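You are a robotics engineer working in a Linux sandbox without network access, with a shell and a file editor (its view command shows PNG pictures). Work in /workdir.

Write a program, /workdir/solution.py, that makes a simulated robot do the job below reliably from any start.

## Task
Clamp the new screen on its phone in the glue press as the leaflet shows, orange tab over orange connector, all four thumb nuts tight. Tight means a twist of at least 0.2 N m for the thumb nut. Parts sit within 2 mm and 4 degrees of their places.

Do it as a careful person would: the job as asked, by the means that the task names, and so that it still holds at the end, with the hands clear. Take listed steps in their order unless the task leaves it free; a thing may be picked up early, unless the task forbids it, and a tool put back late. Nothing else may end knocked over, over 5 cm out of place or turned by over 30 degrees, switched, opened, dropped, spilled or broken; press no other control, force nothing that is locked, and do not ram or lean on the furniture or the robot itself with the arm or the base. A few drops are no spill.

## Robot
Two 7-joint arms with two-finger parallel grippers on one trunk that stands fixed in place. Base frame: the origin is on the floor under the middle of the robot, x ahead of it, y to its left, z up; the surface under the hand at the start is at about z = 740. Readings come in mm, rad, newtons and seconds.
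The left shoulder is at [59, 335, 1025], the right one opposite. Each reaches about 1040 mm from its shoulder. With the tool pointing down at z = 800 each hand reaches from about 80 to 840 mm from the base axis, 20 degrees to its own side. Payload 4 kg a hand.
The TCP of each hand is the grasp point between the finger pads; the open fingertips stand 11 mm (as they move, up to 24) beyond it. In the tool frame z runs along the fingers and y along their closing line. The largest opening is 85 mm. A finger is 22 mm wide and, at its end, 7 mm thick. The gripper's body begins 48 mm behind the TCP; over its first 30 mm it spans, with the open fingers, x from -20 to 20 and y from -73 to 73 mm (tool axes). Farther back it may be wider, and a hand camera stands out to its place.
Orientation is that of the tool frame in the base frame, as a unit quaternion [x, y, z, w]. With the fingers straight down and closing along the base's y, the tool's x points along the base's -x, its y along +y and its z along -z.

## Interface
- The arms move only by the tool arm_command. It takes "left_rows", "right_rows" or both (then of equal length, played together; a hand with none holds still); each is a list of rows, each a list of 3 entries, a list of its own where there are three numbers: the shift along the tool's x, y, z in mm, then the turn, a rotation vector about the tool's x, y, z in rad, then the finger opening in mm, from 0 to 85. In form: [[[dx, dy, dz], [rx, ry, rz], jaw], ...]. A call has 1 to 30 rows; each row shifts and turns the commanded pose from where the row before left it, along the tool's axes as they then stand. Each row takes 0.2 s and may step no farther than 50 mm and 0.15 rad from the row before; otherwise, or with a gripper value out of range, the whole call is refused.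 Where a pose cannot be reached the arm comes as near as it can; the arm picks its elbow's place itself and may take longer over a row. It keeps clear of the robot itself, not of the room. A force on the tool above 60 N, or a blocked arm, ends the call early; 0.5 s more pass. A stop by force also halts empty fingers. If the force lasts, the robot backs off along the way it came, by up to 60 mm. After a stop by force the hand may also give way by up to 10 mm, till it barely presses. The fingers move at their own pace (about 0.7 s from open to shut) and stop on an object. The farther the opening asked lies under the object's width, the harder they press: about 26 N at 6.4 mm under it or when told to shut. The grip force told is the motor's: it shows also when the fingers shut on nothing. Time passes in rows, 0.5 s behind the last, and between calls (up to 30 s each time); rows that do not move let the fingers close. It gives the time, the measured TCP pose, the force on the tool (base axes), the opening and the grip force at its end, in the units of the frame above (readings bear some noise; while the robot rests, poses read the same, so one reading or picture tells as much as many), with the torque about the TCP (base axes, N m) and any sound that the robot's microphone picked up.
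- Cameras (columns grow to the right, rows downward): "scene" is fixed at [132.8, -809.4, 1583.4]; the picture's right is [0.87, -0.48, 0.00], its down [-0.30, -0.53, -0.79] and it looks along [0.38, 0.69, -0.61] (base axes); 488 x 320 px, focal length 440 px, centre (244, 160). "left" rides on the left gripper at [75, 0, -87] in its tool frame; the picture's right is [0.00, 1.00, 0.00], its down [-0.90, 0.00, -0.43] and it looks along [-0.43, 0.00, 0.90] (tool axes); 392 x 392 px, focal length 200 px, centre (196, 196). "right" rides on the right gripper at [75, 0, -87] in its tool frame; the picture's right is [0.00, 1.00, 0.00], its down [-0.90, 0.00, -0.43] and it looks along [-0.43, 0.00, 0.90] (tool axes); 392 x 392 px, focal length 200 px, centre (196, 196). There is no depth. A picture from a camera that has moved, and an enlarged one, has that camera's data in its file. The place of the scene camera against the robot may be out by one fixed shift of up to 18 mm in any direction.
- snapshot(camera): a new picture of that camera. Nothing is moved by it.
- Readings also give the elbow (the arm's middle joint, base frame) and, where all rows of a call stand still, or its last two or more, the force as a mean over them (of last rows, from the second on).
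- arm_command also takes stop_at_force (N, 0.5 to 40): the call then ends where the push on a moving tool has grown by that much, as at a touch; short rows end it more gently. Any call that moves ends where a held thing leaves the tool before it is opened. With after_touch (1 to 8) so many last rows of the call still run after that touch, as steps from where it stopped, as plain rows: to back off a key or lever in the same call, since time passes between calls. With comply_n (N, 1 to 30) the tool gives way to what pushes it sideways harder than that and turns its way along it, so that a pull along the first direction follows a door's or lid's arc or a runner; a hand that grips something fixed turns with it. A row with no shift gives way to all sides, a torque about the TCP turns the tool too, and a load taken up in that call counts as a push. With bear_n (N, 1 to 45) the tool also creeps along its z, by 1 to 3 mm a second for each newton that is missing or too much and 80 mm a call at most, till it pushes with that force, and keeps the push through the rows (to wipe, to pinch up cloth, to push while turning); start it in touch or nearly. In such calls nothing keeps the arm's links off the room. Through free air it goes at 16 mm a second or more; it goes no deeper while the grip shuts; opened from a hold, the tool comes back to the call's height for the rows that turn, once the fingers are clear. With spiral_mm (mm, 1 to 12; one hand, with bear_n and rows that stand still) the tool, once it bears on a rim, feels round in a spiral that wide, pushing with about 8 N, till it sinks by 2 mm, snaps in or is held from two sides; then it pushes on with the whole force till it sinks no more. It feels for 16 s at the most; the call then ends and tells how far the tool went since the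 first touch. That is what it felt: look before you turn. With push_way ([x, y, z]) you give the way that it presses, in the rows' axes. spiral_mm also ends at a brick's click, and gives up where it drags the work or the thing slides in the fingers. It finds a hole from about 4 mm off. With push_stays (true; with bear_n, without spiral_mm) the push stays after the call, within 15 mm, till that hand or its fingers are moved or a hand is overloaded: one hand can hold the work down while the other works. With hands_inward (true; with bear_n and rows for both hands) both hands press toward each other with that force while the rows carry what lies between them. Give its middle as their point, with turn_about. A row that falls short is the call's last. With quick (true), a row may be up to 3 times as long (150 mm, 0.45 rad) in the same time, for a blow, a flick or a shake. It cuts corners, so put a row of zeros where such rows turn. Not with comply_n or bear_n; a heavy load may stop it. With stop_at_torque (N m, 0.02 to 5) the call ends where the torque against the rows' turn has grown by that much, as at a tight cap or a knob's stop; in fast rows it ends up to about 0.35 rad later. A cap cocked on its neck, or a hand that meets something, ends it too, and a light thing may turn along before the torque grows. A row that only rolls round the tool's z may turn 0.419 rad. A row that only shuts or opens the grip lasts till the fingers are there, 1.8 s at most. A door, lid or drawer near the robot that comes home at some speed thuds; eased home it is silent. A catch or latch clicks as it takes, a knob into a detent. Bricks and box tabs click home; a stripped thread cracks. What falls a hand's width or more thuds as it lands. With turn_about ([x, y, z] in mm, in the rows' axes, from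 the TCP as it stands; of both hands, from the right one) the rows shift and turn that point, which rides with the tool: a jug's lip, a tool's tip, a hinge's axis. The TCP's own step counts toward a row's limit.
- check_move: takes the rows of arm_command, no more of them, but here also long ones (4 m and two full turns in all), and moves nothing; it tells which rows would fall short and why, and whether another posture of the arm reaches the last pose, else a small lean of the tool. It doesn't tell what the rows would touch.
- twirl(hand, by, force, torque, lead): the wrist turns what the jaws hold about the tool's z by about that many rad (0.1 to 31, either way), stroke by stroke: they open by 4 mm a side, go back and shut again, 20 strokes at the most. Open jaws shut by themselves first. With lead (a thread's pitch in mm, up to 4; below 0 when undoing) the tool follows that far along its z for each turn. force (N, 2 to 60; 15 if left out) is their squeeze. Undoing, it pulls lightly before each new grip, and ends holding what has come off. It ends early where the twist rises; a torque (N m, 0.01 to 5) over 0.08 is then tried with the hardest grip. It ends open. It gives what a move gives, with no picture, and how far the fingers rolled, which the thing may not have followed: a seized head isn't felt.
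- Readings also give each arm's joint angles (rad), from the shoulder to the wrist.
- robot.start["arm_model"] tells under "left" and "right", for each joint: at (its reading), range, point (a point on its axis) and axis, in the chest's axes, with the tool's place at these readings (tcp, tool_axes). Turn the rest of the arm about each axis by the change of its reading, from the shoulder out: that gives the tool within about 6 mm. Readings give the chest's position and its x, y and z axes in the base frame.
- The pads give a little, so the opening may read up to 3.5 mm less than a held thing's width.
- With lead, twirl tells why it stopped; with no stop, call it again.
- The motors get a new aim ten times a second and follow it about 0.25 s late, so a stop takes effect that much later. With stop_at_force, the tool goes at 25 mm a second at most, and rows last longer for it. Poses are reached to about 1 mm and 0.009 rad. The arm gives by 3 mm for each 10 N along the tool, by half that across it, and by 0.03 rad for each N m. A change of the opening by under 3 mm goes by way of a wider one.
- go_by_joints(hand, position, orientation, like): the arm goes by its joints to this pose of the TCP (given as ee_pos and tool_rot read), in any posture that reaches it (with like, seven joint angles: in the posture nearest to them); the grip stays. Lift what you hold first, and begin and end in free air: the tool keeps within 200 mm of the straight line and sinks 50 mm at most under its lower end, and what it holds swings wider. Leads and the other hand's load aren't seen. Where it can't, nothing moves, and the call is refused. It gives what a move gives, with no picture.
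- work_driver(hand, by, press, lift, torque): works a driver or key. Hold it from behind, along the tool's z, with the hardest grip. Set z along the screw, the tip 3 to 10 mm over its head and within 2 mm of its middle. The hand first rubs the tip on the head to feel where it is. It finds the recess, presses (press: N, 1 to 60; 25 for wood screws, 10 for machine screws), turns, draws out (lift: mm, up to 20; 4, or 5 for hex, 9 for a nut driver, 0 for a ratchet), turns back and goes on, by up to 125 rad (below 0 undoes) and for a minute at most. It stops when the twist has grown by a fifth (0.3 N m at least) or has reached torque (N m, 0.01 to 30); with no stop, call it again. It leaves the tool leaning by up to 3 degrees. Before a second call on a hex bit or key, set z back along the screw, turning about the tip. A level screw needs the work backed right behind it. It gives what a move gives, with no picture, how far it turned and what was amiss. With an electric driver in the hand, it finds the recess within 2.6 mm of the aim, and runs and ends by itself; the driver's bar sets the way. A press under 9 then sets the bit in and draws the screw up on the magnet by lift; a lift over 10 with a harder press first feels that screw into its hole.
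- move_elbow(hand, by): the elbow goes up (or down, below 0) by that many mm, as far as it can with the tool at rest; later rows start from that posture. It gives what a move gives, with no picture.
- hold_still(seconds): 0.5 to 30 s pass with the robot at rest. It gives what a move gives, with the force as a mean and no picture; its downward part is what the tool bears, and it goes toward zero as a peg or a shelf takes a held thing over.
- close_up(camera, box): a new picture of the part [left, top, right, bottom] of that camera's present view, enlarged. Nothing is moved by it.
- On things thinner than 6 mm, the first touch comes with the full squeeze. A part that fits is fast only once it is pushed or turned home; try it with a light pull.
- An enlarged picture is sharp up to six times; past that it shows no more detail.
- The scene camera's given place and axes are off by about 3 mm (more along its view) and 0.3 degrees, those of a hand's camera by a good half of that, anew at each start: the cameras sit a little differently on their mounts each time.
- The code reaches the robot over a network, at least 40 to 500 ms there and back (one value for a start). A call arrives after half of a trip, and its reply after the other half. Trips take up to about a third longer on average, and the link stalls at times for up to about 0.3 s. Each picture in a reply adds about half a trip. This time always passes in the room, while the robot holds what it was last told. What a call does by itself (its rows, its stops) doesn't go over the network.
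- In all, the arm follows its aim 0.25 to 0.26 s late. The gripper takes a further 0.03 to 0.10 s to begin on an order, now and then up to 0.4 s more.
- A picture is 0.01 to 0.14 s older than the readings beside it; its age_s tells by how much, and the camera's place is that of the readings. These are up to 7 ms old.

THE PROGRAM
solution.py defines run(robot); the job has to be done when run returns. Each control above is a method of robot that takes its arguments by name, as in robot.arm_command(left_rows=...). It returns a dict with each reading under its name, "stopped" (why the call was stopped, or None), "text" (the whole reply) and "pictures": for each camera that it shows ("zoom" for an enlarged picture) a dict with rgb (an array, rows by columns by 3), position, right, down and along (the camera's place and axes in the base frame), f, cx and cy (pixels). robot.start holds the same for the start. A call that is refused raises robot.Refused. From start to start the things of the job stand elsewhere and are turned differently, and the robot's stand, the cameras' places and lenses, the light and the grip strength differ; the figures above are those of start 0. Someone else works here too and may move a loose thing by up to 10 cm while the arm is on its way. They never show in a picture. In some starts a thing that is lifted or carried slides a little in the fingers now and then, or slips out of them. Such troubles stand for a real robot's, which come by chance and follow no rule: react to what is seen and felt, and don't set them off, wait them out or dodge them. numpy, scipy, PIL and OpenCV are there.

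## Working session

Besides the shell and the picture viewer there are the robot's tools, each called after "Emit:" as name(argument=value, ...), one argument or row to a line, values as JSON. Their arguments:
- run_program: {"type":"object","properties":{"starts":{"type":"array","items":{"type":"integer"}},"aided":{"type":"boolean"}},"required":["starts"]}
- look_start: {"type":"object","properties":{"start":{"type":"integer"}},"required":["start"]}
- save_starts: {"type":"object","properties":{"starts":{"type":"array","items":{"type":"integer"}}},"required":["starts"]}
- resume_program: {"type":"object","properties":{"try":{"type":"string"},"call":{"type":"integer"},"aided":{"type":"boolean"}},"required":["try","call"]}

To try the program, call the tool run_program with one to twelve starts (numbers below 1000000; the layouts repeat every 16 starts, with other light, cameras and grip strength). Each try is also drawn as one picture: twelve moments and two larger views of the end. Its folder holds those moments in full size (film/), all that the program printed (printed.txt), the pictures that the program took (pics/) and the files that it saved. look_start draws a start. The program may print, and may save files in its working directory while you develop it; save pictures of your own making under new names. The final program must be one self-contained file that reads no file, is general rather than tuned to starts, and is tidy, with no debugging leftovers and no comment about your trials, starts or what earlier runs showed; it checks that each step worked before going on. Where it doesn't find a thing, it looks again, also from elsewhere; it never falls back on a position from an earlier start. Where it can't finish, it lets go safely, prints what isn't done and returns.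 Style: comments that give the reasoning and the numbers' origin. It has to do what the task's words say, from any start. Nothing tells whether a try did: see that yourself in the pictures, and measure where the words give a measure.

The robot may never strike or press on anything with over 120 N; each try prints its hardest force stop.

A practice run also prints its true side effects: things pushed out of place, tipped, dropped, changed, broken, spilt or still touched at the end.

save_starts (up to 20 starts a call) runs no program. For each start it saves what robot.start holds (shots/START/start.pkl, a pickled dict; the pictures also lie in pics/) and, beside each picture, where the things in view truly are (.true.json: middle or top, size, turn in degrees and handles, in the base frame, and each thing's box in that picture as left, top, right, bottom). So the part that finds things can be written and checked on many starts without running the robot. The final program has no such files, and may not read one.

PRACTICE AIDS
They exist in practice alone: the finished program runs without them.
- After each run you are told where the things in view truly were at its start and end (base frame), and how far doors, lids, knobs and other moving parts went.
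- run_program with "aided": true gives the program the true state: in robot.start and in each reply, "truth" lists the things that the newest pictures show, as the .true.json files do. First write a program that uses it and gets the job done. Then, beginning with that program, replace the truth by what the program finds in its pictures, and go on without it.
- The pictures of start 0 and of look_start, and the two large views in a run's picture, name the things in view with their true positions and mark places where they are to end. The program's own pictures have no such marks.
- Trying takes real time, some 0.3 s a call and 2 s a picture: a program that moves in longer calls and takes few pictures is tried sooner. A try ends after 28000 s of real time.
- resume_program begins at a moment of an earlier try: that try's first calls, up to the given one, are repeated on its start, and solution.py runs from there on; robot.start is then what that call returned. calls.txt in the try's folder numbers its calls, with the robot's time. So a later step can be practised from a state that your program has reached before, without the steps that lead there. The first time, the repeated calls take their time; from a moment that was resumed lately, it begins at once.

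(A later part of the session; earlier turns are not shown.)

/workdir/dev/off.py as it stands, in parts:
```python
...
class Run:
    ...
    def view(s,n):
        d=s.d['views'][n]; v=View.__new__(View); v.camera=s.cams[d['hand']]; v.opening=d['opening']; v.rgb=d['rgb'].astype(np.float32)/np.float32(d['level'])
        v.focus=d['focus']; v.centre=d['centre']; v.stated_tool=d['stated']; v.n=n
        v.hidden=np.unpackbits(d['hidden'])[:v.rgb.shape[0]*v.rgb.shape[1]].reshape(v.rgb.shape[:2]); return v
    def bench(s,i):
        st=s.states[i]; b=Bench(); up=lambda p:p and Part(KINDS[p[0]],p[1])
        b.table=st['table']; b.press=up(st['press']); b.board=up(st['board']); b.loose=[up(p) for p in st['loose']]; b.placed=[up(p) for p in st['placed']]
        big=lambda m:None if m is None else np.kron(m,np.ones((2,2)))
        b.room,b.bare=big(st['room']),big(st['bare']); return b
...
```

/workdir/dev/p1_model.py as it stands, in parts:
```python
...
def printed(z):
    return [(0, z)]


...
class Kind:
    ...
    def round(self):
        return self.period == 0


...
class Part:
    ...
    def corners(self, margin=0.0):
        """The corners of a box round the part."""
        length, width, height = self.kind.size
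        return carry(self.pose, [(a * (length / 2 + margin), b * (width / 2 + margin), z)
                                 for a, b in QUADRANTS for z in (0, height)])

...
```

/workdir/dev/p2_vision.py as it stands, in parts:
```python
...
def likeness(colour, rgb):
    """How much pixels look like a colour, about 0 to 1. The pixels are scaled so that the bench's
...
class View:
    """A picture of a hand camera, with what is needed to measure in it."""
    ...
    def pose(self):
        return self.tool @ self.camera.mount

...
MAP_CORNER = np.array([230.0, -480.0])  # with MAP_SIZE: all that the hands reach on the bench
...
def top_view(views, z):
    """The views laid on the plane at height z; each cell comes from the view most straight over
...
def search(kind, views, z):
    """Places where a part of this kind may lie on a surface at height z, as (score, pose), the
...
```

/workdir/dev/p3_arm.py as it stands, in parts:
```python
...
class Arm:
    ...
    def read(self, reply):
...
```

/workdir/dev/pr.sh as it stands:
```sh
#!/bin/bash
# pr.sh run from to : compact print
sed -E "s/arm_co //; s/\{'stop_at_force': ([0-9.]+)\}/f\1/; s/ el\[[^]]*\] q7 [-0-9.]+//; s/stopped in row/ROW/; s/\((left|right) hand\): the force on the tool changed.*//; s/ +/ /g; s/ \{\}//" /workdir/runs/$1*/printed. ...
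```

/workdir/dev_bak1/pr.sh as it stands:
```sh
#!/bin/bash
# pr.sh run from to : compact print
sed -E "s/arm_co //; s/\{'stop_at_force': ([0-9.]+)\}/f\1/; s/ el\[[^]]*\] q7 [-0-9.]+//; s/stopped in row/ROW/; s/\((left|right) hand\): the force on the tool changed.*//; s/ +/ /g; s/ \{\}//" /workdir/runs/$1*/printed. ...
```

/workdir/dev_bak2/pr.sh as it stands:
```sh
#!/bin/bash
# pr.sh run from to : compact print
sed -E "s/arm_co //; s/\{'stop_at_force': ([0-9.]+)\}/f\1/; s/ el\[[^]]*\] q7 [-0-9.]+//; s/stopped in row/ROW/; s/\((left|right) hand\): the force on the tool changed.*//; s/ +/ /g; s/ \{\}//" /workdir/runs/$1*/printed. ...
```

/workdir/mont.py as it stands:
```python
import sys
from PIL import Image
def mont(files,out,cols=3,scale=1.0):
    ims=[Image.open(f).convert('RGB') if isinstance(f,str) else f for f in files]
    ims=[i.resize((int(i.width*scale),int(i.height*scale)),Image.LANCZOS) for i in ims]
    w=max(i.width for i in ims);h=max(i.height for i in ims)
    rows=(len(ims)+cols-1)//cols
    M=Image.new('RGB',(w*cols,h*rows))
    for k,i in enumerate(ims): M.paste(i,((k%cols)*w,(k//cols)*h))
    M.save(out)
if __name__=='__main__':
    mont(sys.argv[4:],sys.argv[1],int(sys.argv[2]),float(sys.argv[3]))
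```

```bash
cd /workdir; for s in 1 3; do echo start $s; grep -E "^XP|^turned|TROUBLE|HEIGHT" runs/014_start$s/printed.txt | cut -c1-600 | awk '{printf "%s%s", $0, (NR%2?"  |  ":"\n")}' | sed 's/  */ /g'; echo; done
```

```text
start 1
HEIGHT 0.10549063697897054 | HEIGHT 0.005490636978947805
turned 33.84059874910715 | turned 33.748998855327656
turned 33.48612826565823 | turned 33.50704718638474
XP before (56.0, 802.0) | XP 1 0 0.052 w 24.0 T [-0.01 0.04 0.11] 
XP 1 1 0.113 w 24.0 T [ 0. -0.09 0.09] (51.0, 802.0) | XP 1 2 0.173 w 24.0 T [-0.01 -0.06 0.15] 
XP 1 3 0.234 w 24.0 T [ 0.04 -0.02 0.17] (45.0, 802.0) | XP 1 4 0.285 w 24.0 T [ 0.04 -0.05 0.15] 
XP 1 5 0.348 w 24.0 T [-0.03 -0.08 0.23] (39.0, 802.0) | XP 1 6 0.406 w 24.0 T [0. 0.08 0.28] 
XP 1 7 0.469 w 24.0 T [ 0.01 -0.02 0.3 ] (33.0, 802.0) | XP 1 8 0.525 w 24.0 T [ 0. -0.06 0.34] 
XP 1 9 0.583 w 24.0 T [ 0.01 -0.03 0.38] (28.0, 802.0) | XP 1 10 0.643 w 24.5 T [-0.06 0.1 0.37] 
XP 1 11 0.707 w 24.5 T [ 0.01 -0.04 0.35] (23.0, 802.0) | XP 1 12 0.765 w 24.9 T [ 0.03 -0.02 0.33] 
XP 1 13 0.823 w 25.4 T [0.05 0.04 0.29] (22.0, 802.0) | XP 1 14 0.892 w 25.5 T [-0.03 0.05 0.28] 
XP 1 15 0.949 w 25.5 T [-0.01 -0.05 0.26] (22.0, 802.0) | XP 1 16 1.01 w 26.1 T [-0.02 0.04 0.23] 
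XP 1 17 1.07 w 26.1 T [ 0.06 -0.01 0.14] (21.0, 802.0) | XP 1 18 1.132 w 25.6 T [ 0.16 -0.02 0.16] 
XP 1 19 1.189 w 25.6 T [0.09 0.02 0.11] (21.0, 802.0) | XP 1 20 1.255 w 25.2 T [0.04 0. 0.06] 
XP 1 21 1.32 w 24.9 T [0.02 0.03 0.05] (21.0, 802.0) | XP 1 22 1.376 w 24.2 T [0.02 0.01 0. ] 
XP 1 23 1.429 w 24.0 T [0.03 0.02 0.24] (21.0, 802.0) | XP 1 24 1.486 w 24.0 T [0. 0.04 0.37] 
XP 1 25 1.543 w 24.8 T [ 0.1 -0.13 0.28] (21.0, 802.0) | XP after (21.0, 802.0)
turned 0 | XP before (-113.0, 802.0)
XP 2 0 0.058 w 24.2 T [0.1 0.03 0.02] | XP 2 1 0.117 w 24.2 T [ 0.05 -0.04 0.11] (-120.0, 802.0)
XP 2 2 0.175 w 24.2 T [ 0.09 -0.04 0.09] | XP 2 3 0.233 w 24.2 T [-0.02 -0.04 0.19] (-127.0, 802.0)
XP 2 4 0.291 w 24.2 T [ 0.13 -0.03 0.2 ] | XP 2 5 0.352 w 24.2 T [-0.01 -0.13 0.25] (-134.0, 802.0)
XP 2 6 0.405 w 24.2 T [0.11 0.04 0.32] | XP 2 7 0.466 w 24.2 T [-0.22 0. 0.35] (-140.0, 802.0)
XP 2 8 0.526 w 24.3 T [ 0.21 -0.05 0.19] | XP 2 9 0.585 w 24.3 T [-0.08 0.03 0.42] (-146.0, 802.0)
XP 2 10 0.647 w 24.3 T [-0.08 0.04 0.36] | XP 2 11 0.708 w 24.8 T [ 0. -0.07 0.22] (-149.0, 802.0)
XP 2 12 0.772 w 25.0 T [-0.02 -0.08 0.25] | XP 2 13 0.834 w 25.8 T [ 0.08 -0.02 0.15] (-150.0, 802.0)
XP 2 14 0.89 w 25.8 T [-0.03 0.01 0.26] | XP 2 15 0.953 w 26.0 T [ 0.12 -0.03 0.1 ] (-150.0, 802.0)
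XP 2 16 1.013 w 26.0 T [-0.04 0.01 0.19] | XP 2 17 1.072 w 25.5 T [0.03 0.02 0.14] (-150.0, 802.0)
XP 2 18 1.139 w 25.5 T [0.05 0. 0.07] | XP 2 19 1.2 w 25.0 T [-0.07 -0.01 0.13] (-150.0, 802.0)
XP 2 20 1.255 w 25.0 T [ 0.07 -0.07 -0.02] | XP 2 21 1.32 w 24.3 T [-0.09 0.04 0. ] (-150.0, 802.0)
XP 2 22 1.374 w 24.2 T [-0.01 0.01 0.18] | XP 2 23 1.427 w 24.2 T [-0.05 0.05 0.33] (-150.0, 802.0)
XP 2 24 1.487 w 24.8 T [-0.02 -0.08 0.28] | XP 2 25 1.548 w 25.0 T [0.04 0. 0.22] (-151.0, 802.0)
XP after (-151.0, 802.0) | turned 0
XP before (107.0, 802.0) | XP twirl time_s: 1320.2
XP after (89.0, 802.0) | turned 0
turned 0.9547849106303237 | turned 0.4632483625908459
turned 0.4029167375959979 | turned 0.02031892301948357
turned 0.184341716613162 | 
start 3
HEIGHT 0.2047924879814218 | HEIGHT 0.35300465816942506
 TROUBLE the rubber buffer does not go into its place call 275 | turned 34.07036225933502
turned 34.0643433386552 | turned 33.82201478007458
turned 33.799381063767974 | XP before (30.0, 802.0)
XP 1 0 0.049 w 26.0 T [-0.02 0.05 0.19] | XP 1 1 0.106 w 26.0 T [-0.05 -0.02 0.21] (24.0, 802.0)
XP 1 2 0.165 w 26.0 T [0.03 0.09 0.2 ] | XP 1 3 0.232 w 26.0 T [0. 0.04 0.24] (18.0, 802.0)
XP 1 4 0.291 w 26.0 T [-0.13 -0.05 0.23] | XP 1 5 0.351 w 25.7 T [0.02 0. 0.24] (17.0, 802.0)
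XP 1 6 0.417 w 25.7 T [-0.04 -0.07 0.17] | XP 1 7 0.475 w 25.7 T [-0.07 -0.07 0.1 ] (17.0, 802.0)
XP 1 8 0.537 w 25.7 T [-0.06 -0.02 0.02] | XP 1 9 0.597 w 24.3 T [ 0.01 -0.05 -0.05] (17.0, 802.0)
XP 1 10 0.651 w 24.0 T [-0.01 0.03 0.18] | XP 1 11 0.709 w 24.0 T [-0.03 0.03 0.38] (16.0, 802.0)
XP 1 12 0.772 w 24.0 T [-0.04 0.02 0.41] | XP 1 13 0.828 w 24.5 T [0.05 0.05 0.35] (10.0, 802.0)
XP 1 14 0.883 w 24.5 T [0.02 0.05 0.4 ] | XP 1 15 0.952 w 24.5 T [-0.09 0.05 0.35] (6.0, 802.0)
XP 1 16 1.009 w 25.0 T [ 0.03 -0.11 0.24] | XP 1 17 1.069 w 25.2 T [ 0.02 -0.08 0.28] (5.0, 802.0)
XP 1 18 1.129 w 25.7 T [-0.03 0.01 0.29] | XP 1 19 1.191 w 25.7 T [-0.02 0.04 0.27] (4.0, 802.0)
XP 1 20 1.248 w 25.8 T [ 0. -0.01 0.35] | XP 1 21 1.307 w 25.8 T [-0.13 0.1 0.28] (4.0, 802.0)
XP 1 22 1.37 w 25.8 T [-0.02 0.01 0.21] | XP 1 23 1.434 w 25.8 T [ 0.07 -0.11 0.09] (4.0, 802.0)
XP 1 24 1.496 w 25.3 T [-0.04 0.04 0.07] | XP 1 25 1.557 w 24.8 T [-0.07 0.05 0.03] (4.0, 802.0)
XP after (4.0, 802.0) | turned 0
XP before (-152.0, 802.0) | XP 2 0 0.057 w 25.7 T [0.06 0. 0.16] 
XP 2 1 0.119 w 25.7 T [0.08 0.02 0.11] (-159.0, 802.0) | XP 2 2 0.175 w 25.7 T [ 0. -0.05 0.09] 
XP 2 3 0.236 w 25.7 T [-0.05 -0.07 0.18] (-166.0, 802.0) | XP 2 4 0.295 w 25.7 T [-0.03 0.06 0.22] 
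XP 2 5 0.352 w 25.7 T [0.05 0. 0.19] (-173.0, 802.0) | XP 2 6 0.413 w 25.7 T [0.1 0.02 0.21] 
XP 2 7 0.473 w 25.7 T [-0.07 -0.05 0.37] (-180.0, 802.0) | XP 2 8 0.529 w 25.7 T [-0.04 0.04 0.42] 
XP 2 9 0.591 w 25.7 T [-0.1 0.01 0.43] (174.0, 802.0) | XP 2 10 0.643 w 25.7 T [0.02 0.01 0.38] 
XP 2 11 0.709 w 25.7 T [ 0.03 -0.02 0.39] (171.0, 802.0) | XP 2 12 0.769 w 26.0 T [-0.02 0. 0.39] 
XP 2 13 0.831 w 26.0 T [-0.08 -0.02 0.29] (170.0, 802.0) | XP 2 14 0.893 w 26.0 T [0.06 0.03 0.21] 
XP 2 15 0.957 w 25.7 T [-0.17 0.03 0.21] (169.0, 802.0) | XP 2 16 1.016 w 25.7 T [-0.04 -0.05 0.12] 
XP 2 17 1.077 w 25.0 T [ 0.09 -0.03 0.07] (169.0, 802.0) | XP 2 18 1.141 w 24.7 T [ 0.14 -0.03 -0.04] 
XP 2 19 1.197 w 23.9 T [0.15 0.01 0.05] (170.0, 802.0) | XP 2 20 1.246 w 23.9 T [-0.01 0.11 0.34] 
XP 2 21 1.306 w 23.9 T [0.02 0.1 0.43] (167.0, 802.0) | XP 2 22 1.365 w 23.9 T [ 0.04 -0.16 0.53] 
XP 2 23 1.426 w 24.4 T [-0.02 0.11 0.54] (161.0, 802.0) | XP 2 24 1.484 w 24.4 T [ 0.13 -0.09 0.48] 
XP 2 25 1.543 w 24.4 T [ 0.05 -0.18 0.55] (156.0, 802.0) | XP after (156.0, 802.0)
turned 0 | XP before (-90.0, 802.0)
XP twirl time_s: 1299.7 | XP after (-106.0, 802.0)
turned 0 | turned 0.3960599538559322
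turned 0.012107947752362236 | turned 0.4686414515177346
turned 0.15867778367770935 | turned 0.4469474186256104
```

```bash
cd /workdir; bash dev/pr.sh 014_start13 1 400 230 | grep -v "^ fit" | sed -n '24,62p'
```

```text
 pressure pad [387. -53.05 739.83] yaw 42.78 tilt [0. 0.]
 press plate [ 590.63 -136.42 739.83] yaw 76.10 tilt [ 0. -0.]
 rubber buffer [ 534.44 -267.57 739.82] yaw -90.09 tilt [-0. 0.]
 rubber buffer [481.73 -90.99 739.82] yaw -90.09 tilt [ 0. -0.]
 rubber buffer [ 443.58 -303.14 739.82] yaw -90.09 tilt [0. 0.]
 rubber buffer [344.47 58.7 739.82] yaw -90.09 tilt [0. 0.]
 thumb nut [ 891.05 -180.95 739.82] yaw -90.09 tilt [0. 0.]
 thumb nut [ 476.3 -240. 739.82] yaw -90.09 tilt [ 0. -0.]
 thumb nut [ 417.11 -195. 739.82] yaw -90.09 tilt [ 0. -0.]
 thumb nut [ 390.19 -271.71 739.82] yaw -90.09 tilt [ 0. -0.]
== 1 mould into the press call 28 t 61 real 85 cpu 19
 plan mould [619.3 404.77] None
 plan mould [619.3 404.77] left cost 6.67 lean 20 hold [22.99 0. 24.15] rolls 2.16 2.03
 #29 t79.5 l n2 p[524.7 53. 861.5] w70.5 g0.0 F[-0.2 0. -0.7] T[ 0. 0.02 -0.02] 
 #30 t82.5 l n13 p[581.8 320.6 860.1] w70.5 g0.0 F[ 0. 0.2 -0.2] T[0. 0. 0.02] ROW 11 (left hand): the arm was blocked (upper arm on something outside); the commanded pose is now {'the left upper arm leant on something, up to 33 N
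 TROUBLE the left arm was ROW 11 (left hand): the arm was blocked (upper arm on something outside); the commanded pose is now the measured one call 30
mould into the press: the left arm was ROW 11 (left hand): the arm was blocked (upper arm on something outside); the commanded pose is now the measured one
 #31 t83.7 l n1 p[581.6 320.6 859.9] w78.3 g0.0 F[-0.3 -0.1 0.4] T[-0.02 0.01 -0.02] {'the left upper arm leant on something, up to 15 N': '', 'stops so far': 1}
 #32 t88.5 l n20 p[ 635.3 275.5 1037.9] w60.7 g0.1 F[ 0.1 -0.1 -0.2] T[-0.03 0.02 0.01] {'the left upper arm leant on something, up to 14 N': '', 'stops so far': 1}
 #35 t92.5 l n7 p[ 636.2 -18.7 1039.4] w60.7 g0.1 F[ 0.2 -0.2 0.6] T[ 0. -0.03 -0.01] {'stops so far': 1}
 #38 t97.6 l n11 p[390.5 370.4 999.5] w60.7 g0.1 F[ 0.7 -0.5 -0.4] T[-0.02 0.01 -0.02] {'stops so far': 1}
 #39 t104.8 r n28 p[ 635.9 -314.4 1040.6] w60.3 g0.0 F[-0.2 -1. 0.2] T[ 0. -0.01 -0.02] {'stops so far': 1}
== 1 mould into the press call 41 t 105 real 137 cpu 33
 plan mould [619.87 405.28] None
 plan mould [619.87 405.28] left cost 6.84 lean 20 hold [22.99 0. 24.15] rolls 2.17 2.03
 #42 t121.2 r n8 p[ 352.1 -481.7 1000.7] w60.3 g0.0 F[ 0. -0.4 -0.2] T[-0.01 0.03 0.01] {'stops so far': 1}
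 #43 t125.3 l n22 p[539.2 397.1 907.3] w70.4 g0.0 F[-0.9 -0.6 -0.5] T[-0.03 -0.01 0.03] ROW 17 (left hand): the arm was blocked (forearm on something outside); the commanded pose is now t {'the left forearm leant on something, up 
 TROUBLE the left arm was ROW 17 (left hand): the arm was blocked (forearm on something outside); the commanded pose is now the measured one call 43
mould into the press: the left arm was ROW 17 (left hand): the arm was blocked (forearm on something outside); the commanded pose is now the measured one
 #44 t126.8 l n1 p[537.8 396.4 907.7] w78.5 g0.1 F[-0.5 -0.2 0.2] T[ 0. -0.01 0.01] {'the left forearm leant on something, up to 12 N': '', 'hardest press of base, trunk or arm so far': '37 N', 'stops so far': 2}
 #45 t130.5 l n11 p[ 518.3 376.9 1041. ] w60.4 g0.0 F[ 0. -0.4 1.4] T[ 0.01 0.01 -0.01] {'the left forearm leant on something, up to 9 N': '', 'hardest press of base, trunk or arm so far': '37 N', 'stops so far': 2}
 #48 t133.6 l n7 p[ 518.8 80.5 1041.2] w60.4 g0.0 F[ 0.5 -0.1 0.7] T[-0.08 0.02 0. ] {'hardest press of base, trunk or arm so far': '37 N', 'stops so far': 2}
 #51 t137.6 l n8 p[ 390.7 371.4 1000.7] w60.4 g0.1 F[ 0.3 -0.3 -0.1] T[-0.03 0.03 0. ] {'hardest press of base, trunk or arm so far': '37 N', 'stops so far': 2}
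 #52 t140.1 r n8 p[ 520.3 -215.8 1040.4] w60.3 g0.1 F[-0.2 0.1 -0.1] T[-0.03 0. 0.01] {'hardest press of base, trunk or arm so far': '37 N', 'stops so far': 2}
== 1 mould into the press call 54 t 140 real 179 cpu 45
 plan mould [620.77 403.71] None
 plan mould [620.77 403.71] None
 TROUBLE the mould cannot be gripped where it lies call 54
mould into the press: the mould cannot be gripped where it lies
```

View /workdir/runs/014_start13/film.png

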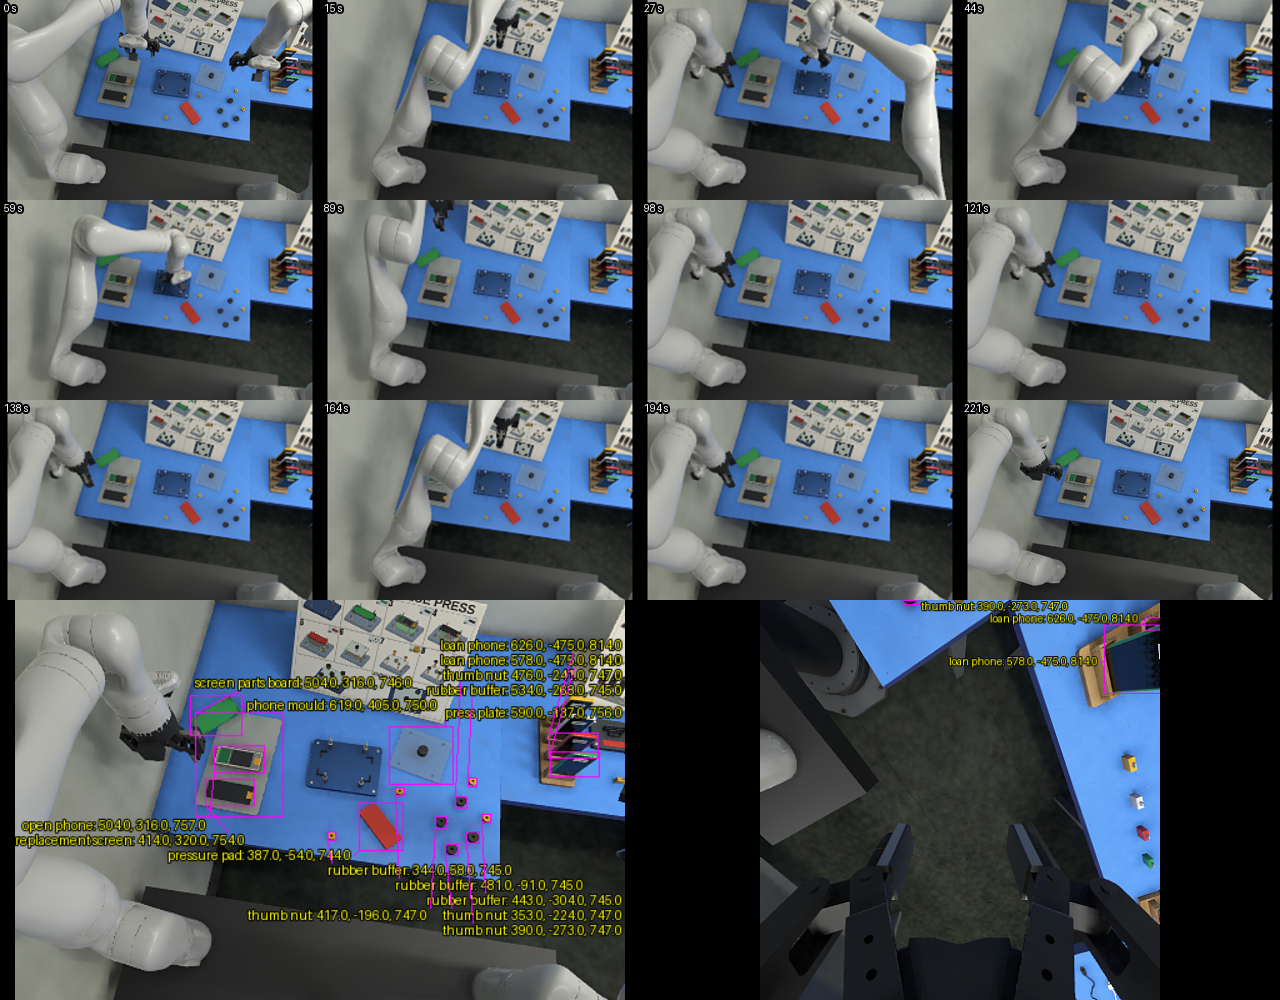

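```bash
cd /workdir; grep -E "#(29|30|43) " runs/014_start13/printed.txt | cut -c1-200; sed -n '/== 0/,/== 1/p' runs/014_start13/printed.txt | grep -E "fit (mould|thumb|parts)|^   (mould|parts|press|phone|screen)"| cut -c1-150; cat > dev/t9.py <<'E'
exec(open('/workdir/dev/off.py').read().split("if __name__")[0])
R=Run('014_start13'); b=R.bench(1)
l=[l for l in R.log if l['kind']=='mould'][0]
ns=sorted(R.d['views'])[:6]; print(ns)
V=[R.view(n) for n in ns]
rgb=top_view(V,740); im=(np.clip(rgb*200,0,255)).astype(np.uint8).copy()
im[(b.room<0)]=im[b.room<0]//2+np.array([100,0,0],np.uint8)
for p in b.parts:
    c=p.corners()[::2][[0,2,1,3]][:,:2]-MAP_CORNER
    cv2.polylines(im,[c[:,::-1].round().astype(np.int32)],True,(255,255,0),1)
Image.fromarray(im[::-1,::-1]).save('/workdir/pics/m1.png')
print([ (x,int(np.argmax(b.room[x-230,800:]<0)+800-480)) for x in range(300,900,100)])
E
python3 dev/t9.py
```

```text
    #29 t79.5 arm_co l n2 {} p[524.7  53.  861.5] w70.5 g0.0 F[-0.2  0.  -0.7] T[ 0.    0.02 -0.02] el[ 359.  278. 1318.] q7 1.637  
    #30 t82.5 arm_co l n13 {} p[581.8 320.6 860.1] w70.5 g0.0 F[ 0.   0.2 -0.2] T[0.   0.   0.02] el[ 293.  437. 1358.] q7 1.223 stopped in row 11 (left hand): the arm was blocked (upper arm on someth
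    #43 t125.3 arm_co l n22 {} p[539.2 397.1 907.3] w70.4 g0.0 F[-0.9 -0.6 -0.5] T[-0.03 -0.01  0.03] el[ 249.  369. 1399.] q7 0.387 stopped in row 17 (left hand): the arm was blocked (forearm on some
   fit parts board v[4, 5, 7, 8, 11, 12] [505.32 316.55 739.82] yaw 87.16 tilt [ 0. -0.] share 0.73 moved [ 0.19  1.13 -0.01]
   fit mould v[5, 4, 8] [619.3  404.77 739.82] yaw 133.22 tilt [ 0. -0.] share 0.87 moved [0.09 0.42 0.  ]
   fit thumb nut v[12, 11, 8] [ 891.05 -180.95  739.82] yaw -90.09 tilt [0. 0.] share 0.62 moved [-0.65 -0.16  0.  ]
   fit thumb nut v[11, 12, 7] [ 476.3  -240.    739.82] yaw -90.09 tilt [ 0. -0.] share 1.00 moved [-0.19  1.03 -0.  ]
   fit thumb nut v[11, 12, 7] [ 417.11 -195.    739.82] yaw -90.09 tilt [ 0. -0.] share 0.85 moved [-0.    1.68 -0.  ]
   fit thumb nut v[11, 12, 7] [ 390.19 -271.71  739.82] yaw -90.09 tilt [ 0. -0.] share 0.67 moved [-0.47  1.46 -0.  ]
   press [525.14  50.41 751.82] yaw -90.09 tilt [-0.  0.]
   parts board [505.32 316.55 739.82] yaw 87.16 tilt [ 0. -0.]
   mould [619.3  404.77 739.82] yaw 133.22 tilt [ 0. -0.]
   phone [503.64 316.56 752.52] yaw -91.65 tilt [-0. -0.]
   screen [415.08 320.87 752.52] yaw -92.88 tilt [-0. -0.]
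   pressure pad [387.   -53.05 739.83] yaw 42.78 tilt [0. 0.]
   press plate [ 590.63 -136.42  739.83] yaw 76.10 tilt [ 0. -0.]
[4, 5, 7, 8, 11, 12]
[(300, 500), (400, 500), (500, 500), (600, 500), (700, 500), (800, 500)]
```

View /workdir/pics/m1.png

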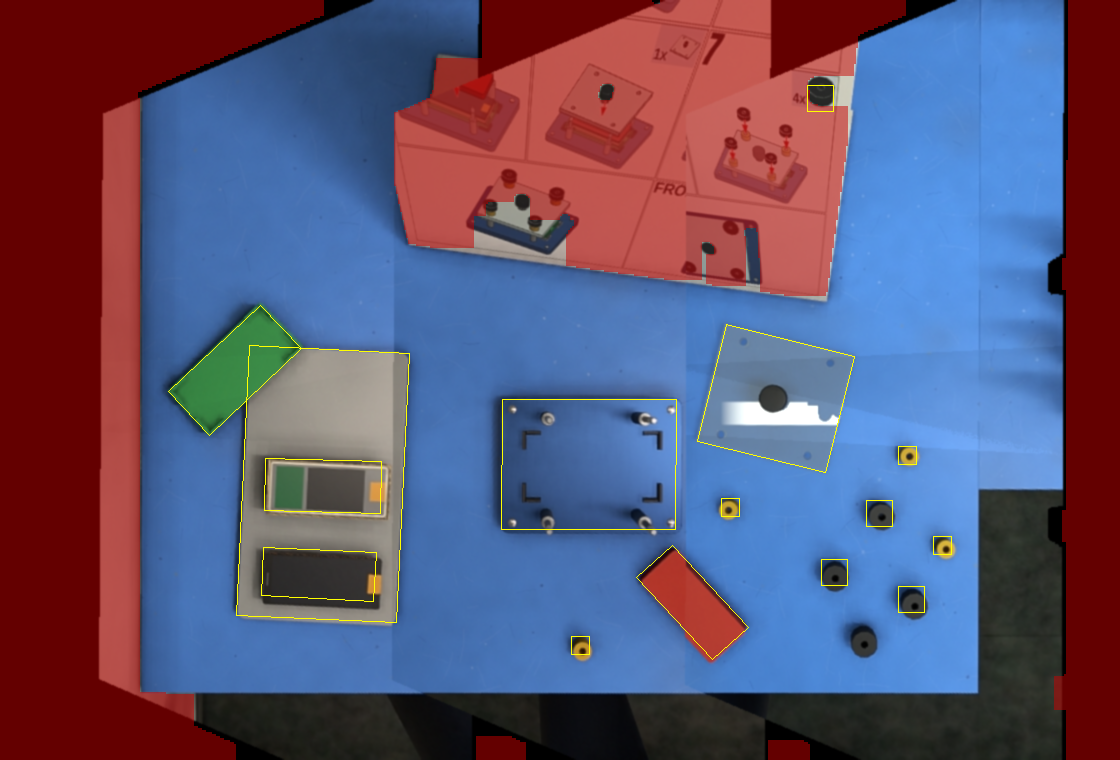

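```bash
cd /workdir; cat > dev/t10.py <<'E'
exec(open('/workdir/dev/off.py').read().split("if __name__")[0])
import json,re
for s in range(16):
    st=pickle.load(open(f'/workdir/shots/{s}/start.pkl','rb'))
    class R: start=st
    a=Arm(R,'left'); v=View(st['pictures']['left'],a.camera,85)
    rgb=top_view([v],740); blue=likeness('blue',rgb)>.5; lit=rgb.max(-1)>.02
    ys=[]
    for x in range(200,560,20):
        k=np.flatnonzero(blue[x]); 
        if len(k) and k[-1]+5<1120 and lit[x,k[-1]+5]: ys.append(k[-1]-480)
    t={}
    for f in glob.glob(f'/workdir/shots/{s}/pics/*.true.json'):
        d=json.load(open(f))
        for q in (d if isinstance(d,list) else d.get('things',d)): t[q['name']]=q
    print(s,'wall',np.median(ys) if ys else None,len(ys),'mould',t['phone mould']['centre'],t['phone mould']['yaw'],t['phone mould']['tilt'],'phone',t['open phone']['centre'][:2],'L',a.pose[:3,3],a.elbow,round(a.roll,2),'R',np.array(st['right_ee_pos']), 'sh',np.round(st['arm_model']['left'][1]['point'] if isinstance(st['arm_model']['left'],list) else 0))
for r in ('009_start0','014_start1','014_start3','014_start5'):
    L=[(float(m[3]),m[0],m[1],m[2]) for m in re.findall(r'#(\d+) t\S+ (\S+) l .*? p(\[.*?\]).*? el\[ *\S+ +(\S+) ',open(f'/workdir/runs/{r}/printed.txt').read())]
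    print(r,sorted(L)[-4:], sum(l[2].startswith('move') for l in L))
E
python3 dev/t10.py; grep -h "move_e" runs/014*/printed.txt | cut -c1-200 | head
```

```text
0 wall 548.0 14 mould [782.0, 179.0, 748.0] -89.0 3 phone [640.0, 315.0] L [ 481.8  251.  1024. ] [ 201.2  366.6 1418.1] 0.19 R [ 453.5  -75.8 1070.3] sh 0
1 wall 599.0 16 mould [702.0, 378.0, 751.0] 98.0 0 phone [582.0, 383.0] L [ 496.1  300.9 1001. ] [ 244.8  482.7 1372.2] 0.07 R [ 445.2 -115.  1069.2] sh 0
2 wall 552.0 17 mould [538.0, 186.0, 745.0] 161.0 0 phone [653.0, 343.0] L [ 491.8  231.3 1046.6] [ 215.4  371.5 1415.3] 0.22 R [ 443.1 -123.2 1075.1] sh 0
3 wall 549.0 18 mould [698.0, 438.0, 750.0] -176.0 8 phone [557.0, 364.0] L [ 533.8  415.7 1058.9] [ 278.9  234.2 1373.5] 6.1 R [ 521.1 -154.  1026.7] sh 0
4 wall 496.0 15 mould [678.0, 367.0, 750.0] -105.0 5 phone [595.0, 254.0] L [ 422.4  181.6 1069.2] [ 154.6  338.7 1433.4] 0.39 R [ 489.4 -236.5 1051.1] sh 0
5 wall 497.0 15 mould [770.0, 280.0, 751.0] -114.0 0 phone [668.0, 286.0] L [ 506.1  197.4 1055.2] [ 249.4  377.4 1396.1] 0.29 R [ 453.9 -299.  1065.4] sh 0
6 wall 496.0 14 mould [706.0, 247.0, 751.0] 110.0 0 phone [605.0, 304.0] L [ 517.6  165.6 1008.3] [ 272.3  345.4 1391. ] 0.34 R [ 504.7 -202.1 1012.6] sh 0
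7 wall 548.0 17 mould [739.0, 438.0, 750.0] -105.0 4 phone [653.0, 348.0] L [ 420.7  185.5 1084.5] [ 146.   329.2 1436.3] 0.38 R [ 518.1 -163.6 1002.7] sh 0
8 wall 494.0 14 mould [727.0, 323.0, 749.0] -14.0 3 phone [552.0, 275.0] L [ 481.5  251.8 1048.3] [ 191.5  350.3 1426.4] 0.18 R [ 425.8 -173.6 1069.5] sh 0
9 wall 497.0 13 mould [754.0, 262.0, 751.0] 73.0 0 phone [640.0, 260.0] L [ 487.9  239.3 1017.3] [ 210.2  358.4 1418.7] 0.21 R [ 491.2 -233.3 1029.9] sh 0
10 wall 495.0 15 mould [737.0, 320.0, 751.0] 179.0 0 phone [631.0, 283.0] L [ 497.5  219.1 1008.7] [ 238.   374.6 1403.2] 0.25 R [ 416.4 -194.7 1080.9] sh 0
11 wall 498.5 14 mould [689.0, 293.0, 751.0] 84.0 0 phone [581.0, 307.0] L [ 486.2  242.6 1030.6] [ 212.1  380.5 1413.7] 0.2 R [ 446.  -112.2 1042.9] sh 0
12 wall 551.0 9 mould [722.0, 374.0, 751.0] -138.0 0 phone [626.0, 305.0] L [ 516.2  169.8 1009.3] [ 273.3  354.2 1384.8] 0.34 R [ 505.9 -197.9 1011.2] sh 0
13 wall 500.0 17 mould [619.0, 405.0, 750.0] -46.0 4 phone [504.0, 316.0] L [ 510.6  186.2 1026.3] [ 249.   346.9 1403.3] 0.31 R [ 498.4 -217.4 1020.3] sh 0
14 wall 493.0 10 mould [746.0, 389.0, 749.0] 22.0 4 phone [601.0, 307.0] L [ 391.3  241.4 1107.7] [  89.3  333.5 1444.2] 0.26 R [ 444.9 -116.6 1068.2] sh 0
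15 wall 547.0 14 mould [764.0, 362.0, 751.0] 113.0 0 phone [635.0, 360.0] L [ 460.   289.3 1018.1] [ 212.4  473.8 1389.4] 0.1 R [ 440.8 -130.2 1076.3] sh 0
009_start0 [(373.0, '123', 'arm_co', '[551.2 316.  774. ]'), (373.0, '127', 'arm_co', '[550.1 315.6 774.9]'), (374.0, '135', 'arm_co', '[549.6 316.  837.5]'), (376.0, '130', 'arm_co', '[550.2 315.9 774.8]')] 0
014_start1 [(464.0, '529', 'arm_co', '[577.4 193.7 823.1]'), (464.0, '530', 'arm_co', '[577.6 193.8 823.1]'), (466.0, '521', 'arm_co', '[578.4 194.1 824.1]'), (469.0, '522', 'arm_co', '[578.2 195.5 825.1]')] 1
014_start3 [(416.0, '476', 'arm_co', '[577.5 143.9 823.9]'), (416.0, '477', 'arm_co', '[578.6 144.1 824. ]'), (424.0, '495', 'arm_co', '[578.1 144.8 822.4]'), (425.0, '494', 'arm_co', '[578.2 144.  822.5]')] 1
014_start5 [(331.0, '57', 'arm_co', '[667.9 285.8 837.3]'), (332.0, '52', 'arm_co', '[668.2 285.8 787.4]'), (333.0, '54', 'arm_co', '[668.6 286.5 774.9]'), (353.0, '244', 'arm_co', '[ 390.2  369.1 1000.5]')] 0
    #26 t57.0 move_e l n0 {'hand': 'left', 'by': 45.98131735508137} p[674.8 169.3 877.3] w60.7 g0.0 F[ 0.5 -0.8  1.6] T[-0.01  0.04  0.02] el[ 397.  281. 1274.] q7 1.888  
    #405 t673.1 move_e l n0 {'hand': 'left', 'by': 8.907979492659017} p[735.3  77.3 876. ] w36.1 g0.1 F[-0.1 -0.1 -0.1] T[0.01 0.01 0.01] el[ 446.  205. 1137.] q7 2.482  
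    #14 t24.3 move_e r n0 {'hand': 'right', 'by': 9.777040284406336} p[777.6  35.3 904.6] w60.4 g0.1 F[-0.3  0.2 -0.4] T[ 0.    0.   -0.01] el[ 428. -164. 1136.] q7 1.871  
```

```bash
cd /workdir; python3 - <<'E'
import re,numpy as np
for r,lo,hi in (('014_start1',500,560),('014_start13',1,31)):
  for l in open(f'/workdir/runs/{r}/printed.txt'):
    m=re.search(r'#(\d+) t(\S+) (\S+) l n(\d+) .*?p\[(.*?)\].*? el\[(.*?)\] q7 (\S+)',l)
    if m and lo<=int(m[1])<=hi and int(m[4])>1:
        p=np.array(m[5].split(),float); e=np.array(m[6].split(),float); s=np.array([60,330,1025.])
        d=(p-s)[:2]; d/=np.linalg.norm(d); print(m[1],m[2],m[4],p,e,'q7',m[7],'out',round((e-s)[:2]@[-d[1],d[0]]))
E
python3 - <<'E'
import pickle
st=pickle.load(open('/workdir/shots/0/start.pkl','rb')); print(st['arm_model']['left'])
E
```

```text
504 826.2 13 [672.  106.  819.7] [ 448.  316. 1189.] q7 2.189 out 120
506 834.1 30 [671.1 105.5 820.9] [ 402.  222. 1246.] q7 -1.78 out 17
507 836.1 6 [669.9 104.9 820.9] [ 393.  196. 1249.] q7 -2.552 out -10
513 845.3 13 [672.3 105.5 819.1] [ 427.  274. 1225.] q7 -0.075 out 74
515 847.8 2 [671.5 107.3 875. ] [ 410.  274. 1247.] q7 -0.051 out 67
516 852.5 20 [579.5 193.6 875. ] [ 315.  244. 1351.] q7 -2.519 out -18
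517 855.5 11 [578.8 193.5 823.4] [ 336.  240. 1330.] q7 -2.501 out -17
521 864.3 13 [578.4 194.1 824.1] [ 425.  466. 1184.] q7 1.792 out 224
523 872.2 30 [578.2 193.4 825.4] [ 367.  343. 1314.] q7 -2.073 out 91
524 874.2 6 [579.3 194.1 825. ] [ 351.  307. 1325.] q7 -2.78 out 51
529 884.5 13 [577.4 193.7 823.1] [ 426.  464. 1174.] q7 1.798 out 223
531 893.3 30 [578.6 193.8 824. ] [ 361.  330. 1319.] q7 -2.025 out 76
532 895.3 6 [578.6 194.9 824.2] [ 352.  295. 1326.] q7 -2.73 out 40
541 909.3 13 [578.4 194.  822.1] [ 426.  462. 1187.] q7 1.806 out 221
543 915.5 13 [579.  194.  823.1] [ 312.   66. 1240.] q7 -1.899 out -191
548 924.8 13 [577.3 193.6 821.4] [ 414.  450. 1216.] q7 1.847 out 206
550 930.8 13 [578.3 193.6 822.6] [ 311.   88. 1259.] q7 -1.939 out -170
558 942.8 13 [578.4 194.2 820.1] [ 410.  441. 1225.] q7 1.866 out 196
560 949.4 13 [578.9 193.7 820.9] [ 309.   58. 1225.] q7 -1.857 out -200
2 9.8 30 [ 582.8  321.4 1037.8] [ 271.  287. 1386.] q7 -1.005 out -40
3 11.2 3 [ 590.4  335.2 1039. ] [ 281.  286. 1377.] q7 -1.372 out -46
6 15.1 7 [ 590.5   41.8 1039.3] [ 293.  148. 1325.] q7 -1.913 out -49
9 19.4 9 [389.3 368.4 999.5] [ 111.  309. 1445.] q7 -1.951 out -27
20 43.9 10 [535.8   2.1 892.5] [ 276.  123. 1325.] q7 -1.737 out -48
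22 48.6 14 [486.3  76.  860.8] [ 288.  227. 1363.] q7 -0.042 out 28
24 52.8 14 [574.5  59.3 876.8] [ 373.  274. 1298.] q7 1.679 out 96
26 55.0 2 [523.8  51.5 861.1] [ 357.  276. 1317.] q7 1.63 out 107
27 59.1 17 [523.5  51.1 780.8] [ 386.  260. 1277.] q7 1.578 out 108
28 61.4 21 [523.9  51.6 775.9] [ 389.  258. 1277.] q7 1.574 out 108
29 79.5 2 [524.7  53.  861.5] [ 359.  278. 1318.] q7 1.637 out 108
30 82.5 13 [581.8 320.6 860.1] [ 293.  437. 1358.] q7 1.223 out 111
{'at': [-0.20473, 0.3625, -0.54664, 1.54287, 0.19286, 1.29032, 2.77542], 'range': [[-3.05433, 3.05433], [-2.19911, 2.19911], [-3.05433, 3.05433], [0.03491, 2.53073], [-3.05433, 3.05433], [-2.04204, 2.04204], [-3.05433, 3.05433]], 'point': [[60.0, 330.0, -128.4], [58.9, 335.3, 0.0], [130.6, 356.7, 196.7], [201.7, 365.9, 394.6], [386.8, 288.2, 338.1], [481.8, 251.5, 308.8], [481.8, 251.3, 141.4]], 'axis': [[0.0, 0.0, -1.0], [-0.2034, 0.9791, 0.0], [0.3471, 0.0721, 0.935], [0.3021, 0.9353, -0.1843], [0.8972, -0.3443, -0.2766], [0.3583, 0.9336, 0.0], [0.0002, -0.0001, -1.0]], 'slides': [False, False, False, False, False, False, False], 'tcp': [481.8, 251.3, -0.7], 'tool_axes': [[-1.0, 0.0002, -0.0002], [0.0002, 1.0, -0.0001], [0.0002, -0.0001, -1.0]]}
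```

```bash
cd /workdir; n=$(grep -n "== 2" runs/014_start5/printed.txt | head -1 | cut -d: -f1); bash dev/pr.sh 014_start5 $n $((n+100)) 150 | sed -n '20,100p'
```

```text
 #64 t115.4 l n4 f3.0 p[725. 50.8 780.6] w51.9 g27.9 F[-0.2 1. -1.4] T[0. 0.01 0. ] 
 #65 t116.6 l n3 f6 p[725.2 50.6 779.5] w51.9 g27.6 F[ 0. -0.1 2.1] T[ 0.06 0.07 -0.01] 
 #66 t117.6 l n1 p[724.8 50.9 777. ] w60.4 g0.0 F[-0.7 0.3 0. ] T[ 0.01 -0.01 -0.02] 
 #67 t118.5 l n1 p[724.2 51.1 793.9] w60.4 g0.1 F[-0.6 0.1 -0.2] T[ 0. -0.02 0. ] 
 fit phone v[68] [725.3 49.76 757.31] yaw -89.97 tilt [ 0.03 -0.19] share 1.00 moved [-0.1 0.33 0.09]
 -> phone [0.13 0.4 5.59] [725.3 49.76 757.31] yaw -89.97 tilt [ 0.03 -0.19]
== 3 screen onto the phone call 68 t 118 real 156 cpu 22
 plan screen [579.57 268.71] left cost -0.62 lean 0 hold [-0. 0. 20.74] rolls 1.88 1.97
 #69 t120.5 l n2 p[723.4 51.9 862.5] w58.5 g0.2 F[-0.6 0.2 -0.4] T[ 0. -0.01 -0.01] 
 #70 t122.8 l n6 p[579.4 269.9 859.5] w58.5 g0.0 F[0.4 0.4 0.5] T[-0.08 0.01 0.03] 
 fit screen v[71] [579.62 267.88 752.43] yaw -78.89 tilt [ 0. -0.] share 1.00 moved [ 0.82 -0.11 0. ]
 plan screen [579.62 267.88] left cost -0.63 lean 0 hold [-0. 0. 20.74] rolls 1.88 1.97
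 #72 t127.2 l n17 f6.0 p[578.5 267. 778.9] w58.5 g0.1 F[-0.1 -0.6 -0.6] T[0.01 0.03 0.01] 
 fit screen v[71, 73] [579.71 267.79 752.42] yaw -78.84 tilt [-0. 0.] share 0.94 moved [ 0.11 0.07 -0. ]
 fit screen v[73] [579.89 267.77 752.31] yaw -78.88 tilt [-0.05 -0.01] share 0.88 moved [ 0.06 0.18 -0.12]
 #74 t129.0 l n3 f4 p[580.4 267.2 773.3] w58.5 g0.0 F[0.8 0.4 0.6] T[ 0.02 -0.02 -0.02] 
 #75 t129.8 l n1 f3 p[580.2 267.3 773.2] w58.5 g0.0 F[0.5 0.2 0.3] T[-0.01 -0.01 -0.02] 
 #76 t130.6 l n1 f3 p[579.7 267.5 772.9] w58.5 g0.1 F[-0.6 -0.7 -0.3] T[-0.03 0. -0.01] 
 #77 t131.6 l n1 p[579.8 267.5 772.8] w50.4 g0.1 F[ 0.3 -0.2 0.8] T[-0.02 0. -0.03] 
 #78 t132.8 l n1 p[579.7 267.5 772.9] w49.3 g18.3 F[ 0.2 -0.1 -0.3] T[0.01 0.01 0.01] 
 #79 t133.6 l n1 p[579.7 267.5 772.9] w48.7 g32.5 F[-0.1 -0.1 1.1] T[-0.01 0.01 -0.02] 
 #80 t134.5 l n2 p[578. 266.2 834.6] w48.7 g32.2 F[-0.4 -0.2 -0.2] T[-0.03 0.01 0.02] 
 #81 t136.3 l n5 p[724.7 117. 833.1] w48.7 g32.1 F[ 0.5 -0.6 -1.3] T[0.06 0.03 0.03] 
 fit phone v[82] [724.93 49.94 757.31] yaw -89.92 tilt [ 0.03 -0.19] share 1.00 moved [-0.18 -0.38 -0. ]
 #83 t137.6 l n2 p[724.4 48.5 833. ] w48.7 g33.0 F[ 0. 0.7 -0.9] T[0.03 0.05 0.02] 
 fit screen v[84] [724.63 48.96 811.87] yaw -90.18 tilt [-0.12 0.17] share 1.00 moved [-0.32 -0.03 -0.18]
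 #85 t139.8 l n7 f6.0 p[724.9 49.5 802.5] w48.7 g32.7 F[-1.1 -0.9 -0.3] T[-0.01 0.01 0.01] 
 fit screen v[86] [724.95 49.76 781.81] yaw -90.19 tilt [-0.01 0.2 ] share 0.92 moved [0.05 0.03 0.06]
 #87 t141.3 l n3 f6.0 p[725.1 49.3 790.1] w48.7 g33.2 F[ 0.3 -0.8 0.8] T[ 0. -0.04 -0.04] 
 #88 t143.3 l n9 f3.0 p[725. 49.9 787.4] w48.7 g32.9 F[-0.2 1.4 1. ] T[ 0. -0.02 0. ] ROW 7 
 #89 t144.1 l n1 f6.0 p[725. 49.7 787.5] w48.7 g32.8 F[-0.4 -0.3 0.4] T[ 0.01 -0.04 0.02] 
 #90 t144.9 l n1 f3 p[725. 49.6 787.5] w48.7 g32.8 F[0.7 0.4 0.5] T[-0.01 -0.04 0.02] 
 #91 t146.1 l n1 f3 p[725. 49.3 787.7] w48.7 g32.7 F[ 0.2 -0.5 -1.5] T[ 0. -0.02 0. ] 
 #92 t146.8 l n1 f3 p[725.3 49. 788. ] w48.7 g33.0 F[-0.8 0.2 0. ] T[ 0.02 0.02 -0.01] 
 #93 t147.6 l n1 f3 p[725.1 49.1 787.7] w48.7 g32.4 F[ 0. -0.5 0. ] T[ 0.02 -0.01 0.02] 
 #94 t148.4 l n1 f3 p[724.2 49.1 787.7] w48.7 g33.0 F[-0.7 0. 0.4] T[0. 0.03 0. ] 
 #95 t149.2 l n1 f3 p[724.1 49.2 787.6] w48.7 g32.4 F[-0.6 -0.2 0. ] T[-0.02 -0.02 0.03] 
 #96 t150.0 l n1 f3 p[725.5 49.1 787.5] w48.7 g32.7 F[0.6 0.3 0.1] T[-0.02 0. 0. ] 
 #97 t150.8 l n1 f3 p[724.4 49.2 787.9] w48.7 g32.6 F[-0.3 0.1 -0.9] T[-0.03 0. 0.05] 
 #98 t151.6 l n1 f3 p[724.9 50. 787.3] w48.7 g32.8 F[-1. 0.5 -0.2] T[ 0.03 -0.01 0.01] 
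 #99 t152.3 l n1 f3 p[725. 49.9 787.6] w48.7 g32.6 F[ 0.1 -0.4 -0.7] T[0.02 0. 0.01] 
 #100 t153.1 l n1 f3 p[724.9 49.5 787.6] w48.7 g32.8 F[0.8 0. 0.4] T[-0.01 0.02 -0.01] 
 #101 t153.9 l n1 f3 p[724.7 49.5 787.3] w48.7 g33.4 F[ 0. 0.3 -0.3] T[ 0.01 -0.01 0.02] 
 #102 t154.9 l n1 p[724.7 49.5 787.4] w57.3 g0.1 F[-1. -0.8 -0.4] T[ 0.02 0. -0.02] 
 #103 t155.7 l n1 p[724.5 49.5 798.1] w57.3 g0.0 F[ 0. -0.1 -0.3] T[ 0.02 -0.02 -0.01] 
 fit screen v[104] [724.25 50. 764.62] yaw -89.81 tilt [ 0. -0.01] share 0.90 moved [-0.06 -0.68 0.09]
 #105 t157.5 l n1 p[724.7 49.5 798.5] w0.0 g27.1 F[0.7 0. 0.2] T[ 0. 0.02 -0.02] 
 #106 t159.7 l n8 f6.0 p[734.6 14.2 796.7] w0.0 g26.6 F[-0.9 0.5 0.1] T[0.01 0.01 0.05] 
 #107 t162.0 l n21 f3.0 p[735.1 14.3 792.1] w0.0 g27.0 F[-0.2 0.4 1. ] T[0. 0.01 0.01] ROW 9 
 #108 t163.1 l n1 p[735.2 14. 797.1] w0.0 g27.3 F[-1.1 0.6 -0.5] T[-0.01 0.01 0.03] 
HEIGHT 0.30800378262517825
 #109 t166.7 l n15 f6.0 p[712.3 86.2 796.1] w0.0 g27.8 F[ 0. 0.8 -0.4] T[ 0.01 -0.03 0.01] 
 #110 t168.7 l n21 f3.0 p[711.8 85.9 792.5] w0.0 g27.4 F[-0.4 -0.1 1.1] T[-0.01 0. -0.01] ROW 7 
 #111 t169.6 l n1 p[712.6 86.3 797.2] w0.0 g27.2 F[ 0. 0.4 -0.3] T[ 0.01 -0.01 0.01] 
HEIGHT 1.3112197967259362
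 plan screen [724.25 50. ] left cost -0.19 lean 0 hold [-0. 0. 20.74] rolls 1.97 1.97
 #112 t170.7 l n2 p[712.1 85. 861.1] w58.7 g0.1 F[-0.1 -0.3 -0.3] T[-0.02 0.02 0.02] 
 #113 t171.9 l n1 p[725.1 50. 860.5] w58.7 g0.1 F[-1.2 0.4 -0.3] T[0.04 0. 0.02] 
 fit screen v[114] [723.88 49.73 765.91] yaw -89.68 tilt [0. 0.] share 0.85 moved [ 0.28 -0.37 -0. ]
 plan screen [723.88 49.73] left cost -0.20 lean 0 hold [-0. 0. 20.74] rolls 1.98 1.97
 #115 t175.8 l n14 f6.0 p[723.3 49.5 793.8] w58.7 g0.0 F[1. 1.3 0.2] T[0.01 0. 0.01] 
 fit screen v[114, 116] [724. 49.72 765.91] yaw -89.80 tilt [-0. 0.] share 0.80 moved [ 0.01 0.12 -0. ]
 fit screen v[116] [724.03 49.82 765.35] yaw -89.85 tilt [0.07 0.12] share 0.85 moved [-0.1 0.03 -0.56]
 #117 t177.6 l n3 f4 p[722.9 49.8 787.1] w58.7 g0.1 F[-1. -0.1 0.5] T[0.02 0.02 0. ] 
 #118 t178.4 l n1 f3 p[723.1 49.9 787.6] w58.7 g0.1 F[-0.4 -0.4 -0.8] T[-0.01 0.02 0. ] 
 #119 t179.2 l n1 f3 p[724.4 50.9 786.1] w58.7 g0.1 F[ 0.2 -0.2 0.4] T[-0.01 0.02 -0.02] 
 #120 t180.0 l n1 f3 p[724.5 50.9 786.3] w58.7 g0.1 F[ 0.4 -0.6 1. ] T[0.02 0.01 0.02] 
 #121 t180.8 l n1 f3 p[723.1 49.9 786.5] w58.7 g0.0 F[-0.3 -0.1 0.6] T[0. 0. 0.03] 
 #122 t181.6 l n1 f3 p[724.3 49.7 786.9] w58.7 g0.1 F[ 0.4 0.6 -0.7] T[0.01 0.01 0.01] 
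 #123 t182.5 l n1 p[724.3 49.8 787. ] w50.3 g0.3 F[0.6 0.6 0.9] T[ 0.02 -0.04 -0.01] 
 #124 t183.5 l n1 p[724.7 49.6 788.8] w45.2 g0.1 F[0.3 0.4 3.1] T[ 0. -0.04 0.03] 
 #125 t185.0 l n1 p[724.2 49.7 790. ] w39.6 g0.1 F[ 0.6 -1. 5.1] T[ 0.01 0. -0.03] 
 TROUBLE the screen is not in the fingers call 125
screen onto the phone: the screen is not in the fingers
 #126 t186.4 l n1 p[724. 49.8 789.8] w47.5 g0.0 F[ 0.1 -0.7 0.1] T[0.03 0.02 0.02] 
 #127 t187.6 l n2 p[723.9 49.3 858.6] w60.3 g0.1 F[-0.1 -0.3 -0.5] T[-0.01 -0.04 0.01] 
 #128 t192.8 l n22 p[ 634.3 275.3 1040. ] w60.3 g0.0 F[0.1 0.2 0.9] T[0. 0. 0.01] 
 #131 t195.9 l n7 p[ 636.3 -19.8 1039.5] w60.3 g0.0 F[0.2 0.1 0. ] T[-0.01 -0.02 0. ] 
 #134 t200.2 l n11 p[ 388.5 370.2 1000. ] w60.3 g0.0 F[-0.1 0.3 0. ] T[ 0.01 0.02 -0.02] 
 #135 t207.2 r n28 p[ 632.2 -316.8 1038.7] w60.4 g0.1 F[0. 0.1 1.2] T[ 0.03 -0.01 -0.03] 
 fit screen v[133, 132, 136] [724.67 50.52 765.91] yaw -89.92 tilt [-0. -0.] share 0.88 moved [-3.52 -3.33 0. ]
```

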